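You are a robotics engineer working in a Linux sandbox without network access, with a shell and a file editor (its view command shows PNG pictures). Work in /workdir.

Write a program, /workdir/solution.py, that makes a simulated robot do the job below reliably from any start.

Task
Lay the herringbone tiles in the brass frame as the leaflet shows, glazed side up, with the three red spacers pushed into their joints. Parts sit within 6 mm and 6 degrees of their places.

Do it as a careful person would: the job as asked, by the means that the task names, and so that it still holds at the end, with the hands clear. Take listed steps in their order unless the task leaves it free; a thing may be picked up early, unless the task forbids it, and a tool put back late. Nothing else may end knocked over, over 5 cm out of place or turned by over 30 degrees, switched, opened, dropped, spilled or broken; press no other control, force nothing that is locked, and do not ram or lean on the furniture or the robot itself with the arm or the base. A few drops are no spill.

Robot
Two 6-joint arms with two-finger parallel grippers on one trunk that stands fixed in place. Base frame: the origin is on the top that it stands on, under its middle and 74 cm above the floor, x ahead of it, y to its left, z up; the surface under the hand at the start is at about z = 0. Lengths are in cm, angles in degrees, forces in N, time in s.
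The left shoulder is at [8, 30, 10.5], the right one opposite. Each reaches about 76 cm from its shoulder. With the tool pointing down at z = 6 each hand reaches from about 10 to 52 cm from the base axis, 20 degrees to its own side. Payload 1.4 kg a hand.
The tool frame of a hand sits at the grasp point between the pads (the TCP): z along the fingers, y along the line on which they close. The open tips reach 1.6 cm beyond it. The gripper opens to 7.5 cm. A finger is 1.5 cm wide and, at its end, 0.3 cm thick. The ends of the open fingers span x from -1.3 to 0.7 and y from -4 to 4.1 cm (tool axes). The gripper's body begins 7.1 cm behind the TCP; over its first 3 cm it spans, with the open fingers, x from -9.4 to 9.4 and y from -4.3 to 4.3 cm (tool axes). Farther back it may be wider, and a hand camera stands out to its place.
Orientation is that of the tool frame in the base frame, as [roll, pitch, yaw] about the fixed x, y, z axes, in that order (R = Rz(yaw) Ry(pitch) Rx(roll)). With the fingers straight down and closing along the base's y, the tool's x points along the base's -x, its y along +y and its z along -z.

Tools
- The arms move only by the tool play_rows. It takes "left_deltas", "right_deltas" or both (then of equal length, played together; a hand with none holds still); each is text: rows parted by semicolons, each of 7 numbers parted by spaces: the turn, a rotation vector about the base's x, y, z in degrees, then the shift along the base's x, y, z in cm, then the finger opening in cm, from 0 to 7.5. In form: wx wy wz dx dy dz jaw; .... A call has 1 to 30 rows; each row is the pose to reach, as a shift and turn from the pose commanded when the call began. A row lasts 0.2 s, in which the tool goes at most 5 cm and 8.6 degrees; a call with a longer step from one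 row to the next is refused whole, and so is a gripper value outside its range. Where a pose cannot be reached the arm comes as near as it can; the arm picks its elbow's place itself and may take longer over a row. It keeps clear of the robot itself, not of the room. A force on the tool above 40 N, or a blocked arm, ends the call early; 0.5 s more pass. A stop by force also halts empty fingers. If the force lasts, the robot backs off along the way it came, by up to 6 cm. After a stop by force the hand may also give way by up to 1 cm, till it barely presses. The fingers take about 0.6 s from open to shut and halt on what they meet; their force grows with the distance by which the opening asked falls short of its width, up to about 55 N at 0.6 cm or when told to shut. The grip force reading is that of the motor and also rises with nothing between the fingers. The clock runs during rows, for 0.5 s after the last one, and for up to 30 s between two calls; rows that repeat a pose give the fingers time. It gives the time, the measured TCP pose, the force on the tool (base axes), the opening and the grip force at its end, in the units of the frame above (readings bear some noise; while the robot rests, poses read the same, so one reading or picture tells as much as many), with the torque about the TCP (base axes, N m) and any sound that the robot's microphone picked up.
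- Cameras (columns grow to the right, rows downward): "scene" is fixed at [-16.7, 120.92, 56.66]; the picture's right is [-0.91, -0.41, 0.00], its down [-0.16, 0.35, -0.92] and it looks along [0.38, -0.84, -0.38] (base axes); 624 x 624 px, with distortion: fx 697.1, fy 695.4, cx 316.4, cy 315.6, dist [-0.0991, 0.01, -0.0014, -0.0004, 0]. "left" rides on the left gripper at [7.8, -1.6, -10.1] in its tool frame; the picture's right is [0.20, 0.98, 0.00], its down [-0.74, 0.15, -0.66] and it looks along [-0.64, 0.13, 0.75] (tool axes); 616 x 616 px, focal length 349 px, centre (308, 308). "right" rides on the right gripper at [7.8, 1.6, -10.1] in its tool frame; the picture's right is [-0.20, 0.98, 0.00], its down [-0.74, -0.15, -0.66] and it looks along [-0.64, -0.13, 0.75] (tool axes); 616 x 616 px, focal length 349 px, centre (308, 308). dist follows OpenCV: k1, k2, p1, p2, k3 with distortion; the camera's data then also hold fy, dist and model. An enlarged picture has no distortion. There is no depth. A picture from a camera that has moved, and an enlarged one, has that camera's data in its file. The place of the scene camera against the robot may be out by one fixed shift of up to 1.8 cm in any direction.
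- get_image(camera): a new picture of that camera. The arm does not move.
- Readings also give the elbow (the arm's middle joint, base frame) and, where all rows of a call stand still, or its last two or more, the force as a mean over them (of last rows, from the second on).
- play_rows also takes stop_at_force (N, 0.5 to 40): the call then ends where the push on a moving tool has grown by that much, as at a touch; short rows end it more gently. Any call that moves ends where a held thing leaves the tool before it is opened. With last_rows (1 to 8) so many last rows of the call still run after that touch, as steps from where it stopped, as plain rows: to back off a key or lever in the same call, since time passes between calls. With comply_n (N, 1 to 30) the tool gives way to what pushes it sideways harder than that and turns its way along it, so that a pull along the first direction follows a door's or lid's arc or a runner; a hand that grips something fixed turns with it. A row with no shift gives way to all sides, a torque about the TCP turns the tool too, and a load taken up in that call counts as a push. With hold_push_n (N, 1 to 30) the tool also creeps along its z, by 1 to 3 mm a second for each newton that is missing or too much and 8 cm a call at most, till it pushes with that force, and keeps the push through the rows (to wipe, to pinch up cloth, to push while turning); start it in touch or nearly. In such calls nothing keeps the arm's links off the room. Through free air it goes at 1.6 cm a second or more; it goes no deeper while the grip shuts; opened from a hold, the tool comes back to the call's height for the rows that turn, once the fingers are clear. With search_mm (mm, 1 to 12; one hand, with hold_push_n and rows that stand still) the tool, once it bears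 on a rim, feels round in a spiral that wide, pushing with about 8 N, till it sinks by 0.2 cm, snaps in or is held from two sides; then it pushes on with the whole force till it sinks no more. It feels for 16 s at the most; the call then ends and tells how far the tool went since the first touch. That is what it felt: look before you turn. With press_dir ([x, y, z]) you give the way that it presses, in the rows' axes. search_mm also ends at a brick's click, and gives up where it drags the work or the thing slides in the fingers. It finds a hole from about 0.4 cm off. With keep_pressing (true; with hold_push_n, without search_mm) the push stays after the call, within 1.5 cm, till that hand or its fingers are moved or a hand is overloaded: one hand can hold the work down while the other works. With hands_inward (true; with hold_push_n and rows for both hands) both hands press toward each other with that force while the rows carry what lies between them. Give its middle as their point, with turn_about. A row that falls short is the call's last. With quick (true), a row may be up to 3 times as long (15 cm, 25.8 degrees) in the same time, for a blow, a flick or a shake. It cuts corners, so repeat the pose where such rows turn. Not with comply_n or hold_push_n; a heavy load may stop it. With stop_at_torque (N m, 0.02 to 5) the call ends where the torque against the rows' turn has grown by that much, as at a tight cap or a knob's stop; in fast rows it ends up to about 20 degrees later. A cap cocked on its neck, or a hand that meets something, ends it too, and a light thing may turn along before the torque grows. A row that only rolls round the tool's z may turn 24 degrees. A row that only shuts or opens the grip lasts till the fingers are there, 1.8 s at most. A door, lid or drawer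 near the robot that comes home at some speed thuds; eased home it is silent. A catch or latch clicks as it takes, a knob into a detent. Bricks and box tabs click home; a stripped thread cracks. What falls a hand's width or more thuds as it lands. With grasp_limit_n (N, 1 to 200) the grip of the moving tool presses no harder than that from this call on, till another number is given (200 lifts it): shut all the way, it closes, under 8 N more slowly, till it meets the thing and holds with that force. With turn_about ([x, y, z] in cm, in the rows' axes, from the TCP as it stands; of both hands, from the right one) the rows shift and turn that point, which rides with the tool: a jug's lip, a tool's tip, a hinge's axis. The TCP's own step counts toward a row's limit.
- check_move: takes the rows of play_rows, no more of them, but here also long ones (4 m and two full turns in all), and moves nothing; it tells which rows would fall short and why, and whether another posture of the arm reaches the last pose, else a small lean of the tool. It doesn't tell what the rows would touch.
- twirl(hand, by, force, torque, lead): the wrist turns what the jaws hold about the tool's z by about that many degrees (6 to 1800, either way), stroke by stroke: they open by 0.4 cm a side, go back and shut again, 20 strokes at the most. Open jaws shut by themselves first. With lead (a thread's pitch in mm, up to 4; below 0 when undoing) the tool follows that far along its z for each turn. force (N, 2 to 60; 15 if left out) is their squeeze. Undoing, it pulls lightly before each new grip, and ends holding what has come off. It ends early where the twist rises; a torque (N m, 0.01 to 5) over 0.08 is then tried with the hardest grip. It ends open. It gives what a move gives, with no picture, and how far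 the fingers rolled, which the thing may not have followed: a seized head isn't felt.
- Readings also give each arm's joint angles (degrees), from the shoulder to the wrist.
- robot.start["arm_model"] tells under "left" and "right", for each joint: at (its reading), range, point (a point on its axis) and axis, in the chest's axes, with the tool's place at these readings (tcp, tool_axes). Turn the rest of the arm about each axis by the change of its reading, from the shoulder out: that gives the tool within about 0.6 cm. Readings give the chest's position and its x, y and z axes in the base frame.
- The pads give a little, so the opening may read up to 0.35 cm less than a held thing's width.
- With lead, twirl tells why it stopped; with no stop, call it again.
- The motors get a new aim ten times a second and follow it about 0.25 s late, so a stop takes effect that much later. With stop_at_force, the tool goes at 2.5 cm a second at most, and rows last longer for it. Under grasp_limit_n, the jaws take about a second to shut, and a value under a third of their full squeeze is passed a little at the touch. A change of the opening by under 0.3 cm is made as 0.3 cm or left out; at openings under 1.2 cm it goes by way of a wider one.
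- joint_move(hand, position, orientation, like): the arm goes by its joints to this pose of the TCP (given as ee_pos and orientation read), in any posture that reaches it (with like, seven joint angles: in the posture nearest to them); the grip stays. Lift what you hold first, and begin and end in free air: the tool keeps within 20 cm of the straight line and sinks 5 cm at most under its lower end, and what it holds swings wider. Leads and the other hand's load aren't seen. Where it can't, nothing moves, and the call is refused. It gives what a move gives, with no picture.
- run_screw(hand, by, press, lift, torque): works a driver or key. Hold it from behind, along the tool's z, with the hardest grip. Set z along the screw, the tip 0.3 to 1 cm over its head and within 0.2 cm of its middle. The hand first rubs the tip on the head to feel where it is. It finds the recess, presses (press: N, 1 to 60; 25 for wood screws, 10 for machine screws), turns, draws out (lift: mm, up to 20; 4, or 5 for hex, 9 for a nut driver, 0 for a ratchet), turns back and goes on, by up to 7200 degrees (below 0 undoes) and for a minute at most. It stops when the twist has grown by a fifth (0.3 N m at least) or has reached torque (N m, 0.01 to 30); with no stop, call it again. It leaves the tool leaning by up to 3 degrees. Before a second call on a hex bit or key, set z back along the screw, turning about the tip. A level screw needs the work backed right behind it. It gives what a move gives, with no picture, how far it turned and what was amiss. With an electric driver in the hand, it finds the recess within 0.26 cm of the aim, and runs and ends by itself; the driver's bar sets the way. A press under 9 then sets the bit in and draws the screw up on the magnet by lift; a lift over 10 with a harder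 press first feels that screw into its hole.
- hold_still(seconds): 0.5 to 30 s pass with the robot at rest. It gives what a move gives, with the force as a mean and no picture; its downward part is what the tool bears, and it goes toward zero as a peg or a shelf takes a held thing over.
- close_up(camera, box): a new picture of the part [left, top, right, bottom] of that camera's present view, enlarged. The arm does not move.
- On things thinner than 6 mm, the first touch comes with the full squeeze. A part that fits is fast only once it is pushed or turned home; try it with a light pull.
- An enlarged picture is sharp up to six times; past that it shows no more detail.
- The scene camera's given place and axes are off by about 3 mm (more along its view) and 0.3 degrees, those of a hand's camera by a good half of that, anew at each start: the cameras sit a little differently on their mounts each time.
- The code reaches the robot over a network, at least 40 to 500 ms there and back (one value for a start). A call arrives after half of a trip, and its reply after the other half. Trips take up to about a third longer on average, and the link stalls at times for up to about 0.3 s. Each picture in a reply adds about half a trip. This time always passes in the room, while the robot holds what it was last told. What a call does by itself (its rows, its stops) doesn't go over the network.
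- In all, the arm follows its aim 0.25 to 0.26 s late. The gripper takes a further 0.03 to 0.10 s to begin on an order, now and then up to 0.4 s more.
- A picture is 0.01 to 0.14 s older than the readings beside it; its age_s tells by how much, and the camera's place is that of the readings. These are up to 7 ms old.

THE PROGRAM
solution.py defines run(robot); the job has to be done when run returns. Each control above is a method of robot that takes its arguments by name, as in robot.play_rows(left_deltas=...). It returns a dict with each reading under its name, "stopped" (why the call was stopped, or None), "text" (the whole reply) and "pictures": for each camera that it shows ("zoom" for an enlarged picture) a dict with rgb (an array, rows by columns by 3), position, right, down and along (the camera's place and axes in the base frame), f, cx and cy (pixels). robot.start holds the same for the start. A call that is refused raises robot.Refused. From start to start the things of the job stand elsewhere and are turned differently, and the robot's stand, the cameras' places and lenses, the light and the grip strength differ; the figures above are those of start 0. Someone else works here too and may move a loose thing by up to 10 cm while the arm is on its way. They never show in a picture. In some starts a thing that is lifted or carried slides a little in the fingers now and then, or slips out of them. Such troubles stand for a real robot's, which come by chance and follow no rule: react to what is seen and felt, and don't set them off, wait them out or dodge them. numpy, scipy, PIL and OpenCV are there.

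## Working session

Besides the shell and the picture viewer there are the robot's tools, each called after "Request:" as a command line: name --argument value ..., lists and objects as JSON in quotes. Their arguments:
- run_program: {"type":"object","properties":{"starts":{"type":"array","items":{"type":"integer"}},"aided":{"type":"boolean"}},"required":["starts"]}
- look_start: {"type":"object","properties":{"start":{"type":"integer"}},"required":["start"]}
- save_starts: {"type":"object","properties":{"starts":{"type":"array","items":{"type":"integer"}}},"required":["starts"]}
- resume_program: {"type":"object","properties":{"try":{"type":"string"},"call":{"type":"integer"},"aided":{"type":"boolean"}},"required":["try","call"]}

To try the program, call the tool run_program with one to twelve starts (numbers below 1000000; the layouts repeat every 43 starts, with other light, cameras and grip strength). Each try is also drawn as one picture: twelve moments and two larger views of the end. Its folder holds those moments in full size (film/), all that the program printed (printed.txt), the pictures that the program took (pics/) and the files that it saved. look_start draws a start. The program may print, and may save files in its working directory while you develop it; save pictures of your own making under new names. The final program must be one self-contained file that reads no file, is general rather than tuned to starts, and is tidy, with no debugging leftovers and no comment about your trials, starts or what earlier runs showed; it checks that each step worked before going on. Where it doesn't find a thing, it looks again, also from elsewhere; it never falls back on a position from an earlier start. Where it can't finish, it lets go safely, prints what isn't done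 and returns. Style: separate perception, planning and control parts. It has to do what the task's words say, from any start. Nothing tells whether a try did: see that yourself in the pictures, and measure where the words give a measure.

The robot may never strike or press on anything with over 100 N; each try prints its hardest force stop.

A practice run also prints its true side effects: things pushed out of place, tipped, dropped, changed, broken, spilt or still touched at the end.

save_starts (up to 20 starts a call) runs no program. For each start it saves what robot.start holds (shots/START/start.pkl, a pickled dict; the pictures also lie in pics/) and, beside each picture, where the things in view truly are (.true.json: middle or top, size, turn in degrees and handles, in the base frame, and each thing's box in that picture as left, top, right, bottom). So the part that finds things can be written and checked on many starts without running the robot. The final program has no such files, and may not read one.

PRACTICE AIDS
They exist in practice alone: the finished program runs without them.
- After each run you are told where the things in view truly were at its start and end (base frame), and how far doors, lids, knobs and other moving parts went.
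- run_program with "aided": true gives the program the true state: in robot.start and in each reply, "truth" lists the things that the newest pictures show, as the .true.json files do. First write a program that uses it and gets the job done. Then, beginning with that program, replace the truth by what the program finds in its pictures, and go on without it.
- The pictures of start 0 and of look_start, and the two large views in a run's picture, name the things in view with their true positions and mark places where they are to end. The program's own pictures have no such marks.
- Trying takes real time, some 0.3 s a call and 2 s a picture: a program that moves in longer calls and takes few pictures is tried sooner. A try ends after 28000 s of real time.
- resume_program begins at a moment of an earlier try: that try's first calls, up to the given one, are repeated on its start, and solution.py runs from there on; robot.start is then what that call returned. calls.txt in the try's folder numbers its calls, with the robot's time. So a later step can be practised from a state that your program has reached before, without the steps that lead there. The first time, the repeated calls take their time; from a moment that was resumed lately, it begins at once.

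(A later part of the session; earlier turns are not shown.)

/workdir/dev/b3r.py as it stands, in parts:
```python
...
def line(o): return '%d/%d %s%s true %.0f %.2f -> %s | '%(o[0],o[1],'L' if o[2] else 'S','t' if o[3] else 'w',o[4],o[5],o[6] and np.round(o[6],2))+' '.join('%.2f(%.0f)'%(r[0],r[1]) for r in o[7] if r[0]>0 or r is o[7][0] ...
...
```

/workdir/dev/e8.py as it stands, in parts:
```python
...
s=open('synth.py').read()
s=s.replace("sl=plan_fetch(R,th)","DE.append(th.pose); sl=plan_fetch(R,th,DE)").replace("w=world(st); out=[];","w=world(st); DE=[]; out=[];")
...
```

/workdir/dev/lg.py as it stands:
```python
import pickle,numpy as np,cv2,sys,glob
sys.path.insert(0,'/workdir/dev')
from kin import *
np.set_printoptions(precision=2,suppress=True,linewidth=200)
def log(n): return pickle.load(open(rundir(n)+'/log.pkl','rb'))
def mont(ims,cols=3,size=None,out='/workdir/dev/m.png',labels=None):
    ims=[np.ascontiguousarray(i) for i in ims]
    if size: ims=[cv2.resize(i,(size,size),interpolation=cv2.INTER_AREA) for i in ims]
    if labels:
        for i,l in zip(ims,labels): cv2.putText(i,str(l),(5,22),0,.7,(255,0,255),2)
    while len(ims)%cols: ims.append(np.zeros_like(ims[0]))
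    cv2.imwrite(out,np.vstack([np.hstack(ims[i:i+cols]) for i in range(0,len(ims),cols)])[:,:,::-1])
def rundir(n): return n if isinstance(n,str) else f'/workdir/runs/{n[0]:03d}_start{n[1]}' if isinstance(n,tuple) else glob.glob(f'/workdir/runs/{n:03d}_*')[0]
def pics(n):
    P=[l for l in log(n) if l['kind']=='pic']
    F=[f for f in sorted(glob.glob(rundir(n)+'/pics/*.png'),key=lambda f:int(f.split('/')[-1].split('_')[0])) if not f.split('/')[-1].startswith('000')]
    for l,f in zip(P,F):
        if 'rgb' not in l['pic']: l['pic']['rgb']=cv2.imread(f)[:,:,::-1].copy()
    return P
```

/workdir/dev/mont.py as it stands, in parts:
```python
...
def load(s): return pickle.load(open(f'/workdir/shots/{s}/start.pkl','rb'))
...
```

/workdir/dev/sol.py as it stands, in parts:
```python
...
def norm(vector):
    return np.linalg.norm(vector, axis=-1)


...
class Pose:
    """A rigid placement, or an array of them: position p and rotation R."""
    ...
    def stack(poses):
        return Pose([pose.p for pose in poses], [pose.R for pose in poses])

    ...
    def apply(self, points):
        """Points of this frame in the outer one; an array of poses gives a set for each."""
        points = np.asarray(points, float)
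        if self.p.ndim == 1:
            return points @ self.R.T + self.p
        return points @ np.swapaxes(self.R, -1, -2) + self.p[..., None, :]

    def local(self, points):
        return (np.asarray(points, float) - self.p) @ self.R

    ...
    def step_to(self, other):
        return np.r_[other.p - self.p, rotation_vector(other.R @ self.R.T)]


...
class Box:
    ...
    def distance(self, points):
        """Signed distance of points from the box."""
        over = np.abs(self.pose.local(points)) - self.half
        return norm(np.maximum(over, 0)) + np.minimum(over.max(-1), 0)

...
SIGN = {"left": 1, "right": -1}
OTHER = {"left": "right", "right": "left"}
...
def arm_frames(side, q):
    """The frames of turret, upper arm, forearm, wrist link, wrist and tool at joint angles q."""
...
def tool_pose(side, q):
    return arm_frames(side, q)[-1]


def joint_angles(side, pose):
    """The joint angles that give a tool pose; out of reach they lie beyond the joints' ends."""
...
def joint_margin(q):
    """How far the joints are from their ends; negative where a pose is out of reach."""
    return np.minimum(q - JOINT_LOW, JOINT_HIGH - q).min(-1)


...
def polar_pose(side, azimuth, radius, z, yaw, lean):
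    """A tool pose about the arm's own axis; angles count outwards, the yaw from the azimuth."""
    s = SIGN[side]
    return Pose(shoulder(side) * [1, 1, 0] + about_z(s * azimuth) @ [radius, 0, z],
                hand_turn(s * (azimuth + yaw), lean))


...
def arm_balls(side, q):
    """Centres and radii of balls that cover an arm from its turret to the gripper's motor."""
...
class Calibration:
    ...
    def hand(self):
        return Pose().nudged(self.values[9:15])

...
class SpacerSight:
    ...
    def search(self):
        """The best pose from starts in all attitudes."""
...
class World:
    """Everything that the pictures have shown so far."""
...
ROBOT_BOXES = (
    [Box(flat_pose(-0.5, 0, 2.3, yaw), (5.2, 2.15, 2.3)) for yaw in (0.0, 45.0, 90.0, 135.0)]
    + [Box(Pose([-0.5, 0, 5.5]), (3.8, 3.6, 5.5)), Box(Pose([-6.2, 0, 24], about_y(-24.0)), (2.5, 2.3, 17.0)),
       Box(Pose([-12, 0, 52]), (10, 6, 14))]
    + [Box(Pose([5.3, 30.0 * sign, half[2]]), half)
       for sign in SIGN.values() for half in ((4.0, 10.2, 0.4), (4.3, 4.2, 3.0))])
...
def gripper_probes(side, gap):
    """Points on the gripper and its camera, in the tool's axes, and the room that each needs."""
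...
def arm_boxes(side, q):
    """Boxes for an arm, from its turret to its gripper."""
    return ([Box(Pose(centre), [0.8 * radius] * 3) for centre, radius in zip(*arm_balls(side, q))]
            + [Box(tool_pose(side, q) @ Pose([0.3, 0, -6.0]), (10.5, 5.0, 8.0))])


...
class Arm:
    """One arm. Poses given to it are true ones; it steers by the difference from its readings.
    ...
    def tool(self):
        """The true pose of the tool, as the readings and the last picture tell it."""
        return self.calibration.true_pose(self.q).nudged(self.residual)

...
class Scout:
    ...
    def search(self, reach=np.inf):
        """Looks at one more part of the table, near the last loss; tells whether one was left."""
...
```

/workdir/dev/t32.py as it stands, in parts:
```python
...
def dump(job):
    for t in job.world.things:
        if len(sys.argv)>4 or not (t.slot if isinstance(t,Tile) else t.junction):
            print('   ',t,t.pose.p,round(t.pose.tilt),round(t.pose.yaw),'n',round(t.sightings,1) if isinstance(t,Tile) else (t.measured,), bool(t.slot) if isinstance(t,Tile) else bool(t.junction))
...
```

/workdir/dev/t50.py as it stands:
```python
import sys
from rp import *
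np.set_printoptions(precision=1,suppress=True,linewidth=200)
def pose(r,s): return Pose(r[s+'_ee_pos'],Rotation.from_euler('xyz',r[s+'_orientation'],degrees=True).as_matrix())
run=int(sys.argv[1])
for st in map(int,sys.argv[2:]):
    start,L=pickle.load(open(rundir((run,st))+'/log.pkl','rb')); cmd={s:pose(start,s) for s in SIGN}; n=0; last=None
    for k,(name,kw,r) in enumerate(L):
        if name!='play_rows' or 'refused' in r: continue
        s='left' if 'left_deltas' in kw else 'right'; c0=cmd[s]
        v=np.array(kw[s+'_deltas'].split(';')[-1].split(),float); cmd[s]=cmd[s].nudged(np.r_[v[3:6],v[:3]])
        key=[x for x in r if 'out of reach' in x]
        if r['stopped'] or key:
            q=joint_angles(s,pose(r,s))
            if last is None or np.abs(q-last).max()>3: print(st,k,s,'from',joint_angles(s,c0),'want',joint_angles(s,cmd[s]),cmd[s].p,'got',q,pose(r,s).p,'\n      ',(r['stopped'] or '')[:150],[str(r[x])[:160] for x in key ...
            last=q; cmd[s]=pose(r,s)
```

```bash
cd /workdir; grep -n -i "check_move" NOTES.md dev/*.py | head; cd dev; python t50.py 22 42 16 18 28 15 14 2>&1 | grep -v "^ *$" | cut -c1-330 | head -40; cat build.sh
```

```text
dev/x5.py:17:        try: t = raw.check_move(**{side + "_deltas": rows})["text"]
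42 1282 right from [-108.2  -29.4  141.4   65.8   82.1  101.1] want [-109.1  -26.4  147.3   56.9   81.6  100.2] [  7.1 -47.3   3.5] got [-108.8  -28.2  145.4   60.7   81.6  100.4] [  7.3 -47.    4.7] 
        ["row 3 (row 3: the arm would meet the robot's body; short by 1.0 cm and 0.0 degrees)"]
42 1289 right from [-79.  -15.  133.2  68.7  99.6 -49.3] want [-79.5 -12.9 138.6  61.3  99.5 -50.1] [  2.5 -44.7   4.1] got [-78.7 -14.2 135.2  65.7  99.7 -49. ] [  2.8 -45.    5.9] 
        ["row 1 (row 1: the arm would meet the robot's body; short by 0.5 cm and 0.0 degrees)"]
16 537 right from [-33.5   5.3 112.2  44.9  92.8   0.5] want [ 19.8  13.7  96.3  73.6 107.2 110.5] [ 37.7 -19.6   8.9] got [-19.3  10.1 105.   53.9  96.8  31.1] [ 36.6 -40.4   7.1] 
       stopped in row 5 (right hand): the held thing left the tool; the commanded pose is now the measured one []
18 392 right from [ 14.6  15.   97.   72.   97.9 101.5] want [ 14.3  16.3 102.2  65.5  97.6 101.5] [ 37.4 -19.8   5. ] got [ 14.4  15.9 100.1  68.2  97.7 101.2] [ 37.4 -19.8   6.1] 
       stopped in row 3 (right hand): the force on the tool passed its limit at 40 N (the readings are from after the stop); the commanded pose is now the me []
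18 1189 right from [-36.4  17.4 104.9  65.1  69.3  72.1] want [-4.  28.1 83.3 79.6 89.2  4.1] [ 36.5 -31.6   7.7] got [-20.6  23.1  92.7  73.7  79.9  35.8] [ 35.7 -35.3   7.1] 
       stopped in row 11 (right hand): the held thing left the tool; the commanded pose is now the measured one []
18 1387 right from [-20.7  14.7 110.3  56.9  90.5 -89.2] want [-20.7  12.3 104.5  65.1  90.5 -89.2] [ 33.7 -45.3   6.6] got [-20.3  12.4 104.6  65.5  90.6 -89. ] [ 33.6 -45.1   6.6] 
       stopped in row 4 (right hand): the held thing left the tool; the commanded pose is now the measured one []
28 182 right from [ 32.4 -32.8 140.4  69.5  77.4 -63.6] want [ 31.7 -31.8 146.4  62.9  77.5 -64.6] [ 16.4 -23.9   3.6] got [ 32.2 -33.  140.6  69.3  77.4 -63.4] [ 16.4 -23.7   6.4] 
        ["row 1 (row 1: the arm would meet the robot's body; short by 1.4 cm and 0.0 degrees)"]
28 200 right from [ 30.7 -31.8 140.   72.9  84.3 -65.9] want [ 30.3 -31.2 146.8  66.6  83.9 -66.2] [ 16.  -26.7   3.6] got [ 31.3 -31.9 139.7  71.   85.3 -65.9] [ 17.5 -26.1   6.8] 
        ["row 1 (row 1: the arm would meet the robot's body; short by 0.9 cm and 0.0 degrees)"]
28 315 right from [-48.5 -23.7 142.8  65.8 108.3  81.7] want [-48.6 -22.6 145.2  62.2 108.3  81.6] [ 13.8 -40.5   2.3] got [-52.7 -28.3 145.6  63.5 107.8  76.9] [ 12.9 -40.7   3.3] 
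        ["row 1 (row 1: the arm would meet the robot's body; short by 0.5 cm and 0.0 degrees)"]
28 322 right from [ -57.4  -25.3  136.5   78.5   76.7 -108.1] want [ -58.5  -23.7  142.5   71.3   76.5 -109.4] [ 12.6 -41.1   3.7] got [ -57.9  -25.1  137.3   77.2   76.6 -108.3] [ 12.8 -41.2   6.3] 
        ["row 1 (row 1: the arm would meet the robot's body; short by 1.1 cm and 0.0 degrees)"]
28 329 right from [-51.5 -29.5 138.8  73.4 100.3  78.4] want [-51.7 -27.2 144.9  65.3 100.1  78.6] [ 14.7 -38.8   3.5] got [-51.7 -29.9 139.   73.4 100.4  77.9] [ 14.4 -38.6   6.6] 
       stopped in row 1 (right hand): the arm was blocked (arm near the robot's body); the commanded pose is now the measured one ["row 1 (row 1: the arm would meet the robot's body; short by 0.8 cm and 0.0 degrees)"]
28 335 right from [-62.9 -28.7 138.3  68.4 107.2  66.3] want [-63.  -26.9 144.2  60.7 107.3  66.1] [ 11.2 -42.7   3.6] got [-63.  -28.6 139.9  66.4 107.   66.5] [ 11.3 -42.6   5.8] 
       stopped in row 2 (right hand): the arm was blocked (arm near the robot's body); the commanded pose is now the measured one []
28 341 right from [-52.4 -29.9 138.7  72.  108.1  77.1] want [-52.3 -28.2 145.1  64.2 107.9  77.6] [ 12.9 -40.7   3.5] got [-53.1 -29.9 138.6  72.  107.9  76.5] [ 12.8 -40.7   6.7] 
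        ["row 1 (row 1: the arm would meet the robot's body; short by 1.1 cm and 0.0 degrees)"]
28 348 right from [-47.1 -27.7 137.6  76.7  75.9 -97.4] want [-48.3 -26.2 144.1  69.1  75.7 -98.7] [ 14.2 -39.4   3.6] got [-48.2 -27.2 141.7  72.1  75.5 -98.3] [ 14.3 -39.4   4.8] 
        ["row 3 (row 3: the arm would meet the robot's body; short by 1.1 cm and 0.0 degrees)"]
28 354 right from [ -58.8  -25.8  137.    76.2   84.2 -109. ] want [ -59.5  -24.3  142.9   68.6   84.  -109.4] [ 11.  -43.2   3.7] got [ -59.   -25.8  138.3   74.9   84.3 -109.4] [ 11.  -43.1   6.1] 
        ["row 1 (row 1: the arm would meet the robot's body; short by 1.0 cm and 0.0 degrees)"]
28 360 right from [ -58.2  -25.2  136.4   78.6   76.5 -108.9] want [ -58.9  -23.8  142.6   71.1   76.3 -109.8] [ 12.6 -41.1   3.7] got [ -58.2  -25.2  137.3   77.6   76.7 -108.7] [ 12.6 -41.1   6.3] 
        ["row 1 (row 1: the arm would meet the robot's body; short by 0.6 cm and 0.0 degrees)"]
28 367 right from [-30.6 -27.3 137.9  78.2 116.  100.3] want [-31.1 -26.  144.4  70.3 115.7  99.8] [ 14.5 -39.    3.8] got [-30.5 -27.  138.3  77.4 116.1 100.5] [ 14.7 -39.1   6.6] 
        ["row 1 (row 1: the arm would meet the robot's body; short by 0.8 cm and 0.0 degrees)"]
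28 373 right from [-70.9 -23.5 136.8  71.   92.3  59.2] want [-70.8 -21.1 142.5  62.8  92.   59.7] [ 13.1 -40.8   3.6] got [-70.9 -24.  137.   71.   92.4  58.8] [ 12.9 -40.5   6.6] 
        ["row 1 (row 1: the arm would meet the robot's body; short by 1.0 cm and 0.0 degrees)"]
28 380 right from [-37.9 -28.5 139.4  73.8  91.6 -87.9] want [-38.6 -27.4 145.9  66.2  91.6 -88.7] [ 12.5 -41.4   3.7] got [-37.8 -28.2 140.1  72.6  91.6 -87.7] [ 12.8 -41.5   6.4] 
        ["row 1 (row 1: the arm would meet the robot's body; short by 0.6 cm and 0.0 degrees)"]
28 387 right from [-51.8 -29.2 138.6  73.3 100.2  78.2] want [-51.5 -27.3 144.3  65.7 100.2  78.5] [ 14.7 -38.9   3.7] got [-52.2 -29.8 139.7  72.4 100.1  77.7] [ 14.4 -38.7   6.2] 
        ["row 1 (row 1: the arm would meet the robot's body; short by 1.2 cm and 0.0 degrees)"]
#!/bin/bash
# build.sh          -> dev/sol.py (module for offline tests)
# build.sh dev [x]  -> also solution.py with dev hooks (and an experiment file)
# build.sh final    -> also the plain solution.py (lines marked #DEV left out)
cd /workdir; cat src/p*.py dev/hooks.py > dev/sol.py
if [ "$1" = dev ]; then cat src/p*.py dev/hooks.py $2 > solution.py; fi
if [ "$1" = final ]; then cat src/p*.py | grep -v '#DEV$' > solution.py; fi
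```

```bash
cd /workdir/dev; cat x5.py; cat > x20.py <<'EOF'

def experiment(robot):
    raw = robot.robot; rng = np.random.default_rng(1); out = []
    arms = {s: Arm(robot, s, World()) for s in SIGN}
    t0 = _time.time()
    while len(out) < 1500:
        side = "left" if len(out) % 2 else "right"; arm = arms[side]
        if len(out) % 4 < 2:
            az, r = rng.uniform(-150, 140), rng.uniform(6, 24)
        else:
            az, r = rng.uniform(-168, -50), rng.uniform(12, 40)
        yaw, lean, gap = rng.uniform(-115, 115), rng.choice([0, 0, 0, 12, 25, 38, -12, -22]), rng.choice([2.0, 6.4])
        zs = np.linspace(14, 0.5, 19)
        col = Pose.stack([polar_pose(side, az, r, z, yaw, lean) for z in zs])
        q = joint_angles(side, col)
        ok = joint_margin(q) > 1
        if not ok[-8:].all(): continue
        first = int(np.flatnonzero(~ok)[-1] + 1) if (~ok).any() else 0
        mid = joint_angles(side, polar_pose(side, az * 0.8 if az > -100 else -80, 18, 18, yaw * 0.5, 15))
        way = list(tool_pose(side, np.linspace(arm.q, mid, 7)[1:])) + list(tool_pose(side, np.linspace(mid, q[first], 6)[1:-1])) + list(col[first:])
        steps = [arm.reading.step_to(p) for p in way]
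        rows = "; ".join(" ".join(f"{v:.3f}" for v in (*s[3:], *s[:3], gap)) for s in steps)
        try: t = raw.check_move(**{side + "_deltas": rows})["text"]
        except Exception as e: t = "EXC " + str(e)
        out.append((side, az, r, yaw, lean, gap, zs[first:], t))
        if len(out) < 6: print(side, round(az), round(r), round(yaw), lean, t[:400])
    _pickle.dump(out, open("probe.pkl", "wb"))
EOF
./build.sh dev dev/x20.py
```

```text
def experiment(robot):
    raw = robot.robot
    world = World(); rig = Rig(robot, world); rng = np.random.default_rng(int(1000 * robot.start["left_ee_pos"][2]))
    out = []
    while len(out) < 450:
        side = "left" if len(out) % 2 else "right"; arm = rig.arms[side]; room = rig.room(side)
        x, y = rng.uniform(-8, 26), rng.uniform(-6, 52) * SIGN[side]
        P = Pose([x, y, rng.choice([2, 6, 12, 18])], hand_turn(rng.uniform(-180, 180), rng.uniform(-25, 40)))
        if room.margin(P) < 2.5 or not 0 < room.clearance(Pose.stack([P]), 7.5)[0]: continue
        probes, needs = gripper_probes(side, 7.5); hand = P.apply(probes); c, r = arm_balls(side, joint_angles(side, P))
        near = min(min(b.distance(hand).min() for b in ROBOT_BOXES[:1] + ROBOT_BOXES[2::2]), (norm(hand[:, None] - c[:8]) - r[:8]).min())
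        if near > 6: continue
        w = room.route(arm.q, P, 7.5)
        if w is None: continue
        w = w[np.linspace(0, len(w) - 1, 25).round().astype(int)[1:]]
        rows = "; ".join(" ".join(f"{v:.3f}" for v in (*s[3:], *s[:3], 7.5)) for s in [arm.command.step_to(p) for p in tool_pose(side, w)])
        try: t = raw.check_move(**{side + "_deltas": rows})["text"]
        except raw.Refused as e: t = "REFUSED " + str(e)
        out.append((side, w, t))
    _pickle.dump(out, open("probe.pkl", "wb"))
```

Request:
run_program --starts '[0]' --aided true

```text
start 0: the program ran to its end; ended at 120 s after 1501 calls; force stops 0; side effects: none; picture: runs/023_start0/film.png
truly, at the start (base frame, cm): long teal tile middle [62.9, 27.7, 0.6], turned 134.0 degrees; long teal tile middle [32.5, 39.9, 0.6], turned 6.0 degrees; long teal tile middle [19.0, 40.9, 0.6], turned -16.0 degrees; square teal tile middle [35.4, 49.1, 0.6], turned 7.0 degrees; square teal tile middle [27.5, 53.5, 0.6], turned -87.0 degrees; long white tile middle [26.3, -7.1, 0.6], turned -23.0 degrees; long white tile middle [23.7, -18.0, 0.6], turned -175.0 degrees; long white tile middle [41.7, -32.7, 0.6], turned -104.0 degrees; square white tile middle [36.9, -7.8, 0.6], turned 178.0 degrees; square white tile middle [36.2, -21.6, 0.6], turned -72.0 degrees; red tile spacer middle [38.5, 33.7, 1.4], turned 172.0 degrees; red tile spacer middle [32.6, 14.7, 2.7], turned -2.0 degrees; red tile spacer middle [42.0, -5.4, 1.2], turned 22.0 degrees; leaflet middle [58.8, -1.5, 13.3], turned -88.0 degrees; thinset carton middle [62.0, 56.0, 7.0], turned -82.0 degrees
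truly, at the end (base frame, cm): long teal tile middle [62.9, 27.7, 0.6], turned 134.0 degrees; long teal tile middle [32.5, 39.9, 0.6], turned 6.0 degrees; long teal tile middle [19.0, 40.9, 0.6], turned -16.0 degrees; square teal tile middle [35.4, 49.1, 0.6], turned 7.0 degrees; square teal tile middle [27.5, 53.5, 0.6], turned -87.0 degrees; long white tile middle [26.3, -7.1, 0.6], turned -23.0 degrees; long white tile middle [23.7, -18.0, 0.6], turned -175.0 degrees; long white tile middle [41.7, -32.7, 0.6], turned -104.0 degrees; square white tile middle [36.9, -7.8, 0.6], turned 178.0 degrees; square white tile middle [36.2, -21.6, 0.6], turned -72.0 degrees; red tile spacer middle [38.5, 33.7, 1.4], turned 172.0 degrees; red tile spacer middle [32.6, 14.7, 2.7], turned -2.0 degrees; red tile spacer middle [42.0, -5.4, 1.2], turned 22.0 degrees; leaflet middle [58.8, -1.5, 13.3], turned -88.0 degrees; thinset carton middle [62.0, 56.0, 7.0], turned -82.0 degrees
right -2 23 -82 -12 every row is in reach
left -60 14 75 0 every row is in reach
right -103 13 58 -12 right hand would fall short: row 20, 21, 22, 23, 24, 25, 26, 27, 28 (row 20: the arm would meet the robot's body; short by 1.0 cm and 0.0 degrees; no clear posture reaches the last pose from here)
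left -129 34 -45 0 left hand would fall short: row 8, 9, 10, 11, 12, 13, 14, 15, 16, 17, 18, 19, 20, 21, 22, 23, 24, 25, 26, 27, 28, 29 (row 8: the arm would meet the robot's body; short by 0.8 cm and 2.0 degrees; another posture of the arm reaches the last pose)
right -111 13 -68 25 right hand would fall short: row 20, 21, 22, 23, 24, 25, 26, 27, 28, 29 (row 20: the arm would meet the robot's body; short by 0.4 cm and 0.0 degrees; no clear posture reaches the last pose from here)
calls 1 pictures 1 cpu 5 setbacks 0 nudges 0
```

```bash
cd /workdir/dev; ls ../runs/023_start0; cat > t51.py <<'EOF'
import pickle,re,sys
from collections import Counter
out=pickle.load(open('/workdir/runs/023_start0/probe.pkl','rb'))
C=Counter()
for side,az,r,yaw,lean,gap,zs,t in out:
    m=re.search(r'\(row (\d+): ([^;]*);',t)
    C[(m.group(2), 'approach' if int(m.group(1))<=11 else 'column') if m else t[:60]]+=1
for k,v in C.most_common(): print(v,k)
EOF
python t51.py
```

```text
calls.txt
film
film.png
log.pkl
notes.txt
pics
printed.txt
probe.pkl
snaps.pkl
solution.py
518 every row is in reach
501 ("the arm would meet the robot's body", 'approach')
374 ("the arm would meet the robot's body", 'column')
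47 ('joint 4 at its end (1 is at the shoulder)', 'approach')
39 ('joint 6 at its end (1 is at the shoulder)', 'approach')
21 ('joint 4, 6 at its end (1 is at the shoulder)', 'approach')
```

```bash
cd /workdir/dev; cat > t52.py <<'EOF'
import pickle,re,sys
from rp import *
np.set_printoptions(precision=1,suppress=True,linewidth=200)
def data():
    out=pickle.load(open('/workdir/runs/023_start0/probe.pkl','rb'))
    start,L=pickle.load(open('/workdir/runs/023_start0/log.pkl','rb'))
    def pose(r,s): return Pose(r[s+'_ee_pos'],Rotation.from_euler('xyz',r[s+'_orientation'],degrees=True).as_matrix())
    Q0={s:joint_angles(s,pose(start,s)) for s in SIGN}
    D=[]
    for side,az,r,yaw,lean,gap,zs,t in out:
        col=Pose.stack([polar_pose(side,az,r,z,yaw,lean) for z in zs]); q=joint_angles(side,col)
        mid=joint_angles(side,polar_pose(side,az*0.8 if az>-100 else -80,18,18,yaw*.5,15))
        W=np.vstack([np.linspace(Q0[side],mid,7)[1:],np.linspace(mid,q[0],6)[1:-1],q])
        m=re.search(r'\(row (\d+): ([^;]*); short by ([\d.]+) cm and ([\d.]+)',t)
        if m:
            k=int(m.group(1))-1
            D+=[(side,w,gap,0,0,0) for w in W[max(k-2,0):k]]
            if 'body' in m.group(2): D.append((side,W[k],gap,1,float(m.group(3)),k))
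        else: D+=[(side,w,gap,0,0,0) for w in W[[5,8,10,-9,-5,-1]]]
    return D
if __name__=='__main__':
    D=data(); print(len(D))
    B=[d for d in D if d[3]]
    rows=[]
    for side,q,gap,b,short,k in B:
        P=tool_pose(side,q); probes,needs=gripper_probes(side,gap); hand=P.apply(probes); c,r=arm_balls(side,q)
        folded=(norm(hand[-80:,None]-c[None,:8])-r[:8]).min()
        dh=[(b.distance(hand)-needs).min() for b in ROBOT_BOXES]; da=[(b.distance(c[4:])-r[4:]-.5).min() for b in ROBOT_BOXES]
        oa=arm_boxes(OTHER[side],np.array([.4,26,75,80,90,0.]))
        do=min(min((b.distance(hand)-needs).min(),(b.distance(c[4:])-r[4:]-.5).min()) for b in oa)
        rows.append((min(folded+.5,min(dh),min(da),do),folded+.5,min(dh),np.argmin(dh),min(da),do,short,k,side=='left',*q,*P.p))
    R=np.array(rows); np.save('blocked.npy',R)
    print(np.histogram(R[:,0],[-20,-2,-1,0,.5,1,1.5,2,3,4,6,10,30]))
    bad=R[R[:,0]>0]; bad=bad[np.argsort(-bad[:,0])]
    for x in bad[::max(len(bad)//45,1)]: print(x)
EOF
python t52.py
```

```text
5947
(array([264, 169, 143,  30,  23,  25,  35,  82,  72,  32,   0,   0]), array([-20. ,  -2. ,  -1. ,   0. ,   0.5,   1. ,   1.5,   2. ,   3. ,   4. ,   6. ,  10. ,  30. ]))
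[   5.1    6.1    5.1    7.    11.6   52.1    0.7   18.     1.  -107.    -4.4  130.3   71.3   76.    38.2    8.5   44.7    6.5]
[  4.6   4.6   6.   10.   10.2  44.1   0.4   8.    0.  -45.9 -36.5 127.8  84.4  85.8 -49.6  11.3 -38.6  12.8]
[  4.5   4.8   4.5   9.    7.3  29.4   0.5  25.    0.   78.6 -22.5 145.   57.5  90.  -96.2  13.5 -14.9   2.8]
[  4.3   4.3   6.9   8.   10.9  47.5   0.5   8.    1.    5.1 -31.1 127.   85.3  90.5 -43.5  15.9  32.3  12.6]
[  4.1   4.4   4.1   7.    9.5  32.    0.6  25.    1.   62.  -25.7 146.1  53.9  65.6 -76.5  10.9  14.4   2.8]
[  4.    4.    4.4  10.   11.8  36.3   0.6  10.    0.   41.4 -22.2 127.2  85.4  84.1  29.2  10.3 -21.   11.7]
[  3.9   3.9   4.5   7.    7.6  30.3   1.   20.    1.   83.6 -26.1 138.3  67.8  90.   63.7   3.6  16.2   6.5]
[  3.8   3.8   5.4  10.   11.2  48.8   0.6   9.    0.  -27.4 -28.2 128.1  85.1  94.4 -39.5  12.4 -37.9  12.1]
[  3.7   3.7   6.1   8.    9.2  41.7   1.   10.    1.  -67.  -33.7 128.2  85.5  90.  -42.4   6.8  39.4  12.5]
[   3.7    3.7    4.8    8.    10.5   41.2    1.1   10.     1.  -123.8  -34.3  128.4   85.8   90.    33.5    3.4   38.3   12.5]
[  3.5   3.5   4.8  10.   10.   37.8   2.3   9.    0.  -99.5 -38.8 130.9  85.7  87.9 -54.5   1.6 -37.9  11.9]
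[   3.5    3.5    4.6    7.    10.7   34.6    0.4   15.     1.    58.2  -26.8  136.4   77.7   66.  -107.4   10.6   17.1    7.2]
[  3.4   3.4   6.1  10.    9.6  45.2   0.4   8.    0.    5.4 -41.3 131.5  83.7  72.1 -63.7  15.6 -27.7  11.7]
[  3.3   3.3   6.4  10.   10.4  41.9   0.5  13.    0.  -13.7 -28.2 137.6  81.5  70.8  59.8  16.3 -23.2  10.2]
[  3.3   3.3   3.7   7.    4.4  32.3   0.8  25.    1.  114.5 -24.  149.   57.6  78.3  77.6  -6.2  21.5   2.8]
[  3.2   3.2   3.9   8.    9.2  36.3   1.6   9.    1.   96.  -39.5 132.4  85.3  92.4  74.2   1.5  20.9  11.4]
[  3.1   3.1   3.9  10.    3.1  28.2   1.4  10.    0.   94.5 -14.1 128.   86.9  82.3  19.4   1.7 -22.2  11. ]
[   3.     3.     4.9    8.    10.3   39.7    1.6   10.     1.  -115.8  -36.   129.1   86.9   90.    48.4    5.3   38.9   12.5]
[  2.9   2.9   3.4  10.    9.8  38.4   1.6  10.    0.   49.5 -39.7 132.6  85.8  78.1 -83.7  13.1 -23.   11. ]
[  2.8   5.1   2.8   9.    3.7  31.9   0.5  28.    0.  119.3 -20.5 148.6  49.  114.8  83.2   0.6 -14.2   0.5]
[  2.8   2.8   5.5   8.    8.8  41.8   0.9  10.    1.  138.8 -47.1 129.4  86.9  95.4  26.3   0.7  25.8  13.3]
[  2.7   2.7   4.2   8.    7.8  41.1   0.4  19.    1.  152.4 -32.9 142.   72.  102.   95.2  -5.7  24.9   5.8]
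[  2.6   2.6   3.3   8.    8.3  47.4   0.6  17.    1.  -33.3 -32.  141.6  73.6 101.6 105.5  17.2  36.4   5.8]
[  2.5   2.5   3.2   8.    6.5  35.8   1.   20.    1.  127.5 -27.4 138.9  68.4  90.   24.8  -2.1  22.5   6.5]
[  2.5   2.5   5.3  10.   10.   37.4   0.8  21.    0.   12.8 -28.5 141.2  67.3  90.   60.4  17.  -23.6   5.8]
[  2.4   2.4   4.2  10.    7.   44.3   0.5  12.    0.  -19.1 -59.1 135.5  83.9 105.8  37.2  11.6 -34.   11.8]
[  2.4   2.4   4.1   8.   10.1  48.9   2.3  10.    1.  -17.9 -37.6 131.4  86.2  90.  -54.8  12.7  35.9  11.8]
[  2.3   2.3   4.1   8.    9.   41.8   1.3  10.    1.  -60.1 -36.6 131.1  85.6  90.   21.2  10.9  35.3  11.8]
[  2.3   4.9   2.3   9.    2.3  28.    0.9  27.    0.   94.3 -19.4 145.5  52.6 101.9  83.8   3.9 -13.5   1.2]
[  2.2   4.8   4.1   7.    2.2  29.6   0.6  23.    1.  103.1 -22.1 141.7  63.3 101.6 104.3   1.5  14.5   3.5]
[  2.1   4.7   2.1   7.    3.4  27.6   0.8  26.    1.   89.3 -18.2 144.2  54.   90.   75.6   1.9  13.9   2. ]
[  2.    2.    4.    9.    7.6  30.6   1.   20.    0.   84.3 -27.  138.7  68.3  90.   56.8   3.6 -17.1   6.5]
[   1.9    1.9    6.3   10.    10.5   37.9    0.7   10.     0.    49.9  -34.5  137.4   85.6   52.8 -103.9    7.3  -18.2    9.5]
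[  1.8   1.8   3.5   8.    9.7  31.8   1.   20.    1.   78.6 -29.5 140.   69.5  90.  -66.5  12.4  18.8   6.5]
[  1.8   1.8   2.6  10.    9.5  38.1   3.3   9.    0.  111.9 -42.9 135.   85.6 101.8  79.9   1.9 -22.   10.4]
[  1.7   1.7   3.    8.    8.9  39.9   0.5  15.    1.   53.9 -46.1 136.4  78.9  95.   24.5  10.5  23.2  10.2]
[  1.6   4.5   1.6   7.    9.   44.8   0.6  25.    1.  -92.5 -21.5 144.5  57.1  90.  -82.4   1.   45.3   2.7]
[  1.5   1.5   3.8  10.    8.   40.9   0.7   9.    0.  130.3 -52.2 135.6  84.7 108.9  53.5   2.9 -23.2  11.2]
[  1.4   1.4   4.7  10.   10.6  38.8   0.5  18.    0.   20.3 -32.7 140.7  72.1 115.   90.5  19.1 -28.4   6.5]
[  1.3   1.3   4.6  10.   11.8  48.1   1.4   9.    0.  -43.6 -21.8 129.5  85.4  96.7 -28.8   9.2 -38.6  11.1]
[  1.1   1.2   1.1   9.    5.4  34.4   0.5  24.    0.  127.  -22.4 143.2  59.2  90.   24.8  -2.7 -21.5   3.5]
[  1.    1.    3.9   9.    6.   33.4   1.1  20.    0.  102.4 -36.3 141.9  63.6  95.4  26.6   3.  -18.2   6.5]
[  0.8   0.8   3.2   8.    9.2  30.5   0.3  26.    1.   67.3 -23.9 146.5  48.5  81.9 -42.1  12.6  15.8   2. ]
[  0.7   4.9   0.7   5.    1.5  22.    0.6   9.    0.   94.9  -2.4 104.6  84.3  88.8   8.8   3.3 -11.1  14.2]
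[  0.6   0.6   4.1   8.    8.3  36.9   1.6  10.    1.  105.7 -37.9 131.5  86.4  90.   13.8   3.3  24.2  11.8]
[  0.5   0.5   1.8   7.    6.8  36.    1.   23.    1.  130.7 -24.8 142.8  62.   90.   20.7  -2.5  22.5   4.3]
[  0.4  12.9   0.4   5.    3.6  17.7   0.4  10.    0.   85.8   7.2 100.5  87.   73.5  47.1  -0.2  -7.6  14. ]
[  0.2  11.4   4.8   5.    0.2  33.3   3.3   9.    0.  126.1 -12.9 110.3  80.1  88.2 -58.3  -3.1 -12.   14.8]
[  0.1   0.1   0.7   4.    4.9  28.7   0.5  24.    0.   95.7 -36.6 154.5  29.4  69.4 -28.7   0.1 -10.2   3.5]
[  0.    0.    5.    8.   12.2  41.2   1.4  10.    1.   23.2 -15.5 128.9  86.9  98.6 -22.1  14.8  30.7  11. ]
```

```bash
cd /workdir/dev; cat > t53.py <<'EOF'
from t52 import *
import re
out=pickle.load(open('/workdir/runs/023_start0/probe.pkl','rb'))
F=[]
for side,az,r,yaw,lean,gap,zs,t in out:
    m=re.search(r'\(row (\d+): ([^;]*); short by ([\d.]+) cm and ([\d.]+)',t)
    k=int(m.group(1))-1-10 if m else len(zs)
    for z in zs[:max(k,0)]: F.append((side,polar_pose(side,az,r,z,yaw,lean),gap))
print(len(F))
A=[];T=[];U=[]
for side,P,gap in F:
    h=P.apply(gripper_probes(side,gap)[0]); q=joint_angles(side,P); fr=arm_frames(side,q)
    A.append(h*[1,SIGN[side],1]); T.append(fr[0].local(h)*[1,SIGN[side],1]); U.append(fr[1].local(h)*[1,SIGN[side],1])
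A=np.vstack(A);T=np.vstack(T);U=np.vstack(U)
def slices(X,zs,xr,yr,boxes=None,s=6):
    ims=[]
    for z0,z1 in zip(zs,zs[1:]):
        W,H=int((yr[1]-yr[0])*s),int((xr[1]-xr[0])*s); im=np.zeros((H,W,3),np.uint8)
        p=X[(X[:,2]>=z0)&(X[:,2]<z1)]; u=((yr[1]-p[:,1])*s).astype(int); v=((xr[1]-p[:,0])*s).astype(int); ok=(u>=0)&(u<W)&(v>=0)&(v<H)
        im[v[ok],u[ok]]=200
        for g in range(-50,60,5):
            cv2.line(im,(int((yr[1]-g)*s),0),(int((yr[1]-g)*s),H),(90,40,0) if g%10 else (160,80,0),1); cv2.line(im,(0,int((xr[1]-g)*s)),(W,int((xr[1]-g)*s)),(90,40,0) if g%10 else (160,80,0),1)
        for b in boxes or []:
            c=b.corners
            if c[:,2].min()<z1 and c[:,2].max()>z0:
                cv2.polylines(im,[cv2.convexHull(np.c_[(yr[1]-c[:,1])*s,(xr[1]-c[:,0])*s].astype(np.int32))],True,(0,0,255),1)
        cv2.putText(im,'z %g..%g'%(z0,z1),(3,14),0,.5,(0,255,255),1); ims.append(np.pad(im,((2,2),(2,2),(0,0)),constant_values=255))
    return ims
ims=slices(A,[-2,1,3,5,7,9,11,14,17,21],(-15,25),(-5,55),ROBOT_BOXES,7)
cv2.imwrite('m.png',np.vstack([np.hstack(ims[k:k+3]) for k in (0,3,6)]))
ims=slices(T,[-10,-7,-5,-3,-1,1,3,6,9],(-5,20),(-15,15),None,9)+slices(U,[-10,-6,-3,0,3,6,9,12,16],(-5,20),(-15,15),None,9)
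cv2.imwrite('m2.png',np.vstack([np.hstack(ims[k:k+4]) for k in (0,4,8,12)]))
EOF
OMP_NUM_THREADS=1 python t53.py
```

```text
12942
```

View /workdir/dev/m.png

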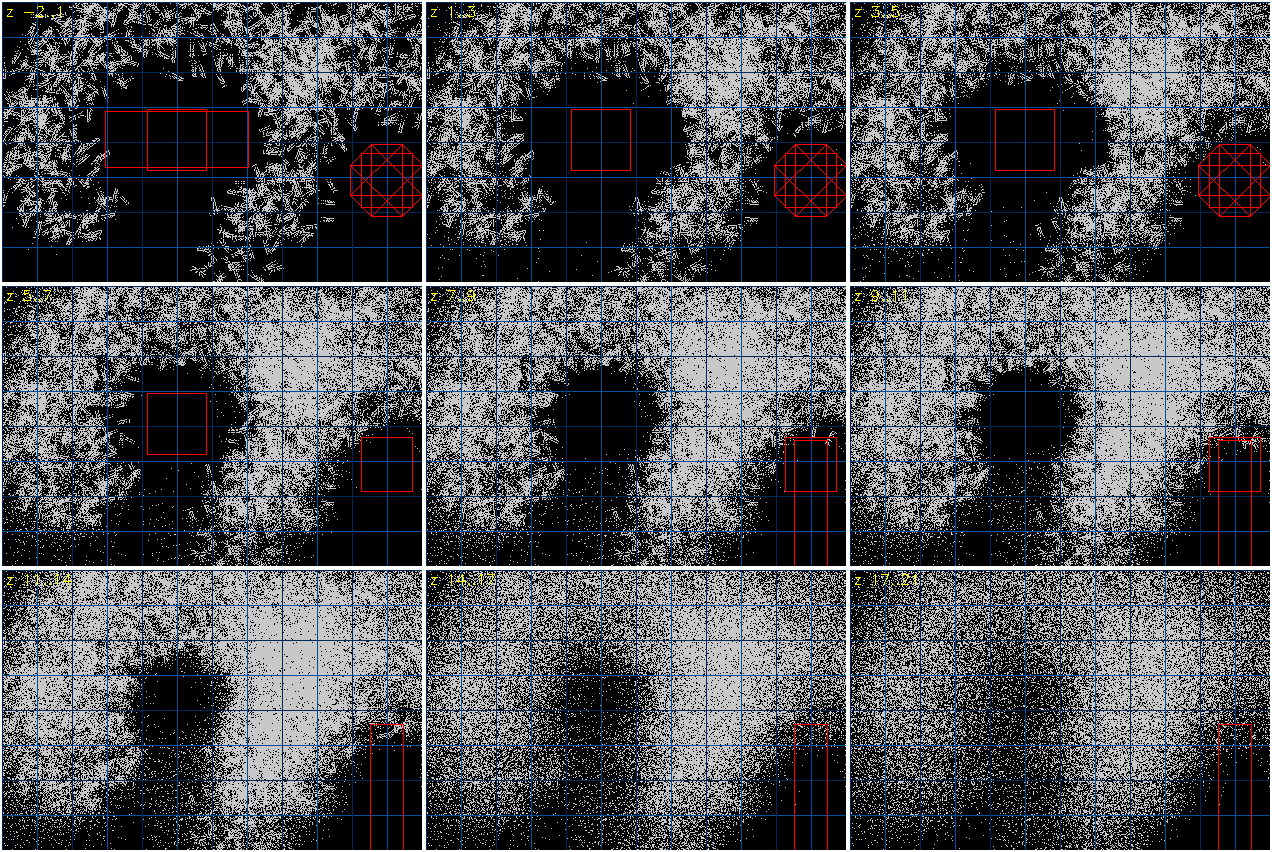

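View /workdir/dev/m2.png

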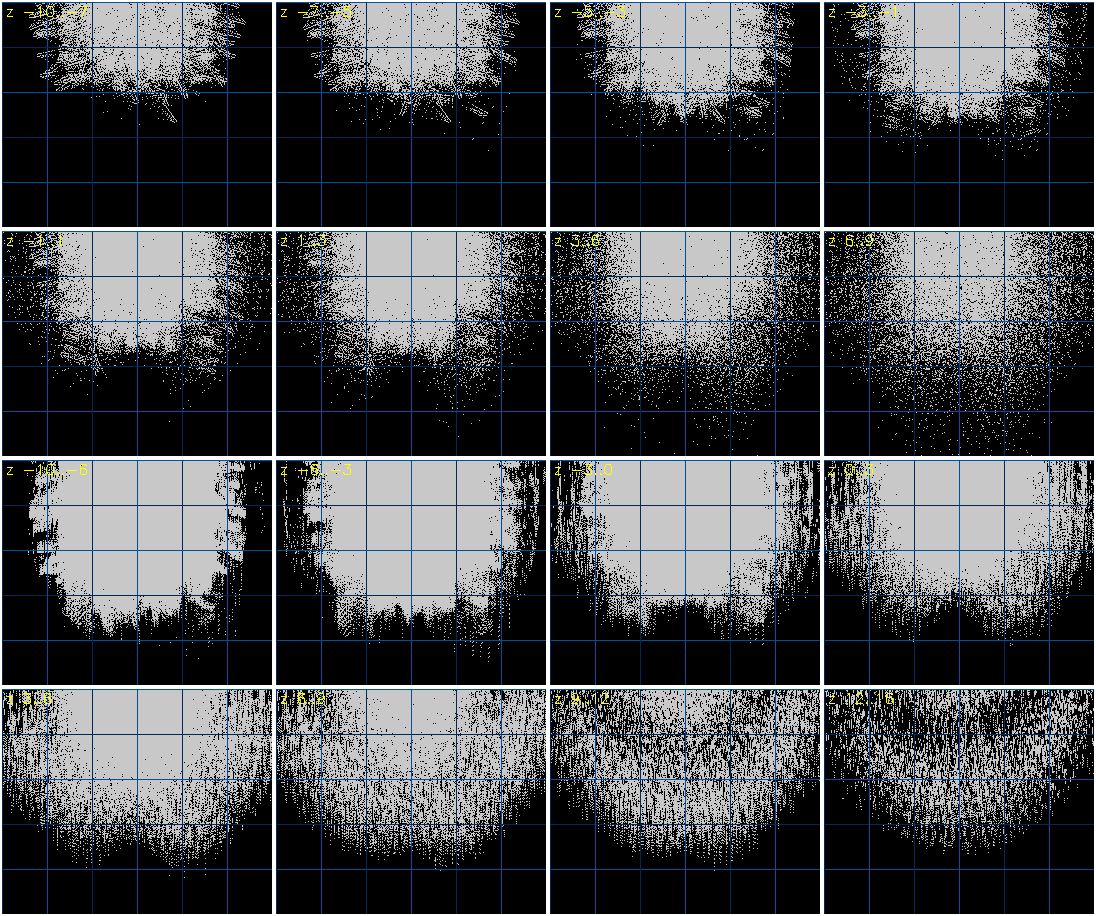

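```bash
cd /workdir/dev; cat > t54.py <<'EOF'
from t52 import *
from scipy.optimize import least_squares
D=data()
side=np.array([SIGN[d[0]] for d in D]); Q=np.array([d[1] for d in D]); gap=np.array([d[2] for d in D]); B=np.array([d[3] for d in D]); short=np.array([d[4] for d in D]); K=np.array([d[5] for d in D])
# mirror everything to the left arm
Qm=Q.copy(); Qm[side<0]=joint_angles('left',Pose(tool_pose('right',Q[side<0]).p*[1,-1,1],np.diag([1,-1,1.])@tool_pose('right',Q[side<0]).R@np.diag([1,-1,1.])))
print(np.abs(Qm-Q).max(0))
FR=arm_frames('left',Qm); tool=FR[-1]
keep=(np.abs(Qm[:,0])<170)
def seg(p,a,b):
    d=b-a; t=np.clip(((p-a)*d).sum(-1)/np.maximum((d*d).sum(-1),1e-9),0,1); return norm(p-a-t[...,None]*d)
def parts(x):
    H=x[:28].reshape(7,4).copy(); 
    pts=np.repeat(H[None,:,:3],len(Q),0); 
    pts=np.concatenate([pts,pts[:,:2]],1); r=np.r_[H[:,3],H[:2,3]]
    pts[:,:2,1]=H[:2,1]+gap[:,None]/2; pts[:,7:,1]=-(H[:2,1]+gap[:,None]/2)
    P=tool.p[:,None]+np.einsum('nij,nkj->nki',tool.R,pts)
    b=x[28:32]; base=seg(P,np.array([b[0],30-b[1],b[2]]),np.array([b[0],30+b[1],b[2]]))-b[3]-r
    t=x[32:36]; tur=norm(P-FR[0].apply(t[None,:3]))-t[3]-r
    u=x[36:39]; up=seg(P,FR[1].apply([[u[0],0,u[1]]]),FR[1].apply([[u[0],0,26.4]]))-u[2]-r
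    return base,tur,up
def own(x): return np.min([p.min(1) for p in parts(x)],0)
x0=np.r_[[-1,.5,0,1.5],[-3,1,-4,2.5],[-6,0,-7,3],[-2,0,-8,3],[7.8,-1.6,-10,3],[-4.4,0,-12,3.5],[-4.4,0,-17,3.5],[5.3,5,3,6.5],[1,0,-1,6],[0,0,4]]
cen,rad=arm_balls('left',Qm); hand=np.stack([tool[k].apply(gripper_probes('left',gap[k])[0]) for k in range(len(Q))])
trunk=np.min([np.minimum(b.distance(hand).min(1),(b.distance(cen[:,4:])-rad[4:]).min(1)) for b in ROBOT_BOXES[:7]],0)
use=keep&((trunk>3)|(B==0))
print(use.sum(),(B[use]==1).sum())
def res(x):
    c=own(x)
    r=np.where(B==1,np.maximum(c+.15,0)+np.where(K>10,.3*np.maximum(-c-short,0),0),np.maximum(.15-c,0))[use]
    return np.r_[r,.03*(x-x0)]
if __name__=='__main__':
    s=least_squares(res,x0,loss='soft_l1',f_scale=.3,max_nfev=60); x=s.x; np.save('selffit.npy',x)
    print(x[:28].reshape(7,4),x[28:32],x[32:36],x[36:]); c=own(x)
    print('blocked',np.histogram(c[use&(B==1)],[-20,-2,-1,0,.25,.5,1,2,30])[0]); print('free',np.histogram(c[use&(B==0)],[-20,-2,-1,-.5,-.25,0,1,2,30])[0])
    pa=np.stack(parts(x),1)[use&(B==1)]; w=pa.reshape(len(pa),-1).argmin(1); print(np.bincount(w,minlength=27).reshape(3,9))
EOF
OMP_NUM_THREADS=1 python t54.py
```

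```text
[0. 0. 0. 0. 0. 0.]
5488 416
[[  0.1   1.4  -2.4   0.4]
 [ -0.8   2.5  -8.1   0.5]
 [ -4.1   0.1  -7.5   5.6]
 [ -2.    0.   -8.    3. ]
 [  6.4  -1.7 -14.1   2. ]
 [ -4.4  -0.  -12.    3.5]
 [ -4.4   0.  -17.    3.5]] [6.4 6.9 4.7 5.2] [-0.4 -0.   1.6  6.2] [2.8 1.5 3.5]
blocked [ 19  40 219  47  27  48  15   1]
free [   0    1   11   50   83  498  310 4119]
[[ 35   0  35   0   7   0   0  22   1]
 [  3   0   1   0   7   0   0   2   1]
 [ 50  11  55   0 127   0   0  55   4]]
```

```bash
cd /workdir/dev; cat > t55.py <<'EOF'
from t54 import *
x=np.load('selffit.npy'); rng=np.random.default_rng(0); best=None
c=own(x); i=np.flatnonzero(use&(B==1)&(c>.6))
for k in i[::2]: print(round(c[k],1),Qm[k],tool.p[k],gap[k],short[k],K[k],np.stack(parts(x),1)[k].min(1),round(trunk[k],1))
for n in range(8):
    y=x.copy()
    for j in (1,3,5,6):
        if rng.random()<.7: y[4*j:4*j+4]=np.r_[rng.uniform(-8,6),rng.uniform(-3,3),rng.uniform(-16,-3),rng.uniform(3,5)] if j>1 else np.r_[rng.uniform(-6,0),1,rng.uniform(-7,1),2]
    x0[:]=y
    s=least_squares(res,y,loss='soft_l1',f_scale=.3,max_nfev=25); print(n,round(s.cost,2),flush=True)
    if best is None or s.cost<best.cost: best=s; x=s.x
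np.save('selffit2.npy',x)
print(x[:28].reshape(7,4),x[28:32],x[32:36],x[36:]); c=own(x)
print('blocked',np.histogram(c[use&(B==1)],[-20,-2,-1,0,.25,.5,1,2,30])[0]); print('free',np.histogram(c[use&(B==0)],[-20,-2,-1,-.5,-.25,0,1,2,30])[0])
pa=np.stack(parts(x),1)[use&(B==1)]; w=pa.reshape(len(pa),-1).argmin(1); print(np.bincount(w,minlength=27).reshape(3,9))
EOF
OMP_NUM_THREADS=1 python t55.py
```

```text
[0. 0. 0. 0. 0. 0.]
5488 416
1.3 [ 98.  -35.4 140.2  71.2  65.3 -80.4] [ 1.2 17.6  7.2] 2.0 0.4 19 [1.3 2.7 1.4] 7.3
0.8 [-60.4 -53.9 137.   71.   61.1 -44.9] [16.4 37.6 12.5] 6.4 0.7 12 [7.5 0.9 0.8] 6.7
1.0 [  5.1 -31.1 127.   85.3  90.5 -43.5] [15.9 32.3 12.6] 2.0 0.5 8 [7.2 2.5 1. ] 20.8
1.1 [-96.1 -23.1 136.6  66.5  90.  -41.6] [ 1.7 42.8  6.5] 2.0 1.0 20 [1.1 4.8 2.9] 14.1
0.7 [ 90.8 -29.4 139.9  69.4  90.   81.8] [ 1.5 16.6  6.5] 6.4 0.9 20 [0.7 2.5 1.1] 6.9
0.7 [113.5 -29.7 141.8  67.9  90.   65.3] [-2.5 20.5  5.8] 2.0 1.1 21 [1.  2.4 0.7] 5.3
0.8 [119.9 -36.7 137.3  77.5 114.9  85.4] [ 2.7 18.2  8.8] 2.0 0.5 16 [1.7 2.  0.8] 8.3
0.8 [ 97.6 -29.6 137.1  74.9 101.8 101.6] [ 3.3 16.3  7.3] 6.4 0.4 17 [1.  2.5 0.8] 6.1
1.1 [-43.4 -35.2 128.8  86.4  90.   65.7] [15.9 33.8 12.5] 2.0 0.3 10 [6.4 2.5 1.1] 11.9
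0.6 [-100.8  -21.1  135.4   65.7   90.    43. ] [ 6.3 44.4  6.5] 6.4 0.9 20 [0.6 4.9 3. ] 15.1
0.7 [ 99.7 -38.  129.   85.3  85.2 -60.6] [ 6.8 20.  12.5] 2.0 1.0 8 [4.5 1.9 0.7] 8.0
0.7 [122.1 -20.9 147.8  53.2  90.   90.8] [-6.1 18.9  1.2] 6.4 0.3 27 [0.7 4.6 3.1] 5.1
1.0 [ 61.2 -25.4 147.1  54.  101.2  69.2] [12.5 16.5  2. ] 2.0 0.4 26 [1.  4.5 3. ] 6.9
1.7 [-107.    -4.4  130.3   71.3   76.    38.2] [ 8.5 44.7  6.5] 2.0 0.7 18 [1.7 7.1 4.6] 21.1
1.0 [127.1 -38.3 141.4  69.8 114.   73. ] [ 0.8 18.2  7.3] 2.0 0.4 19 [1.3 2.2 1. ] 9.0
0.8 [ 20.7 -23.8 145.3  64.1  79.4  61.7] [13.9 19.7  4.3] 2.0 1.1 22 [1.  2.4 0.8] 12.0
0.6 [  49.9  -34.5  137.4   85.6   52.8 -103.9] [ 7.3 18.2  9.5] 2.0 0.7 10 [1.4 1.5 0.6] 12.2
1.1 [ 12.8 -28.5 141.2  67.3  90.   60.4] [17.  23.6  5.8] 2.0 0.8 21 [3.8 2.8 1.1] 14.1
1.1 [ 31.2 -28.8 139.6  69.1  90.   53.8] [14.2 20.9  6.5] 2.0 0.6 20 [2.4 2.8 1.1] 11.4
0.9 [-45.9 -36.5 127.8  84.4  85.8 -49.6] [11.3 38.6 12.8] 2.0 0.4 8 [5.7 2.3 0.9] 11.3
1.2 [ 62.  -25.7 146.1  53.9  65.6 -76.5] [10.9 14.4  2.8] 2.0 0.6 25 [1.2 5.4 3.9] 7.4
1.5 [ 69.9   1.8 137.7  55.5  73.7  46.3] [ 3.7 13.7  1.2] 2.0 1.1 26 [1.5 8.4 6. ] 5.3
1.1 [ 74.8 -22.4 136.2  66.2  90.  -31.7] [11.6 18.   6.5] 2.0 1.0 20 [1.1 3.8 1.3] 7.3
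1.1 [-123.1  -31.4  134.    77.3   90.    47.8] [ 3.  40.6  9.5] 2.0 1.0 15 [2.6 2.7 1.1] 16.6
0.9 [-72.2 -27.7 130.2  85.6  81.1  47.2] [14.1 36.5 11.7] 2.0 0.4 10 [4.2 2.2 0.9] 11.4
0 21.01
1 28.44
2 29.88
3 24.78
4 39.16
5 40.43
6 27.9
7 40.18
[[ -0.2   1.4  -2.8  -0.9]
 [ -2.7  -1.1 -10.9   3. ]
 [ -3.7  -0.   -6.6   4.1]
 [ -2.7   2.8 -12.    2.6]
 [  3.5  -1.1 -15.6   2.7]
 [  1.2  -1.1 -15.5   3.5]
 [  1.1  -3.5  -2.7  -0.8]] [6.1 6.1 4.7 7.1] [-5.   0.9 -2.7 -3. ] [ 9.6  3.2 -0.4]
blocked [  0  28 260  64  33  24   5   2]
free [   0    0   11   25   89  557  312 4078]
[[ 31   0  43   0   7   0  24   7   1]
 [  0   0   0   0   0   0   0   0   0]
 [  0  18 127  23  81  36   0   1  17]]
```

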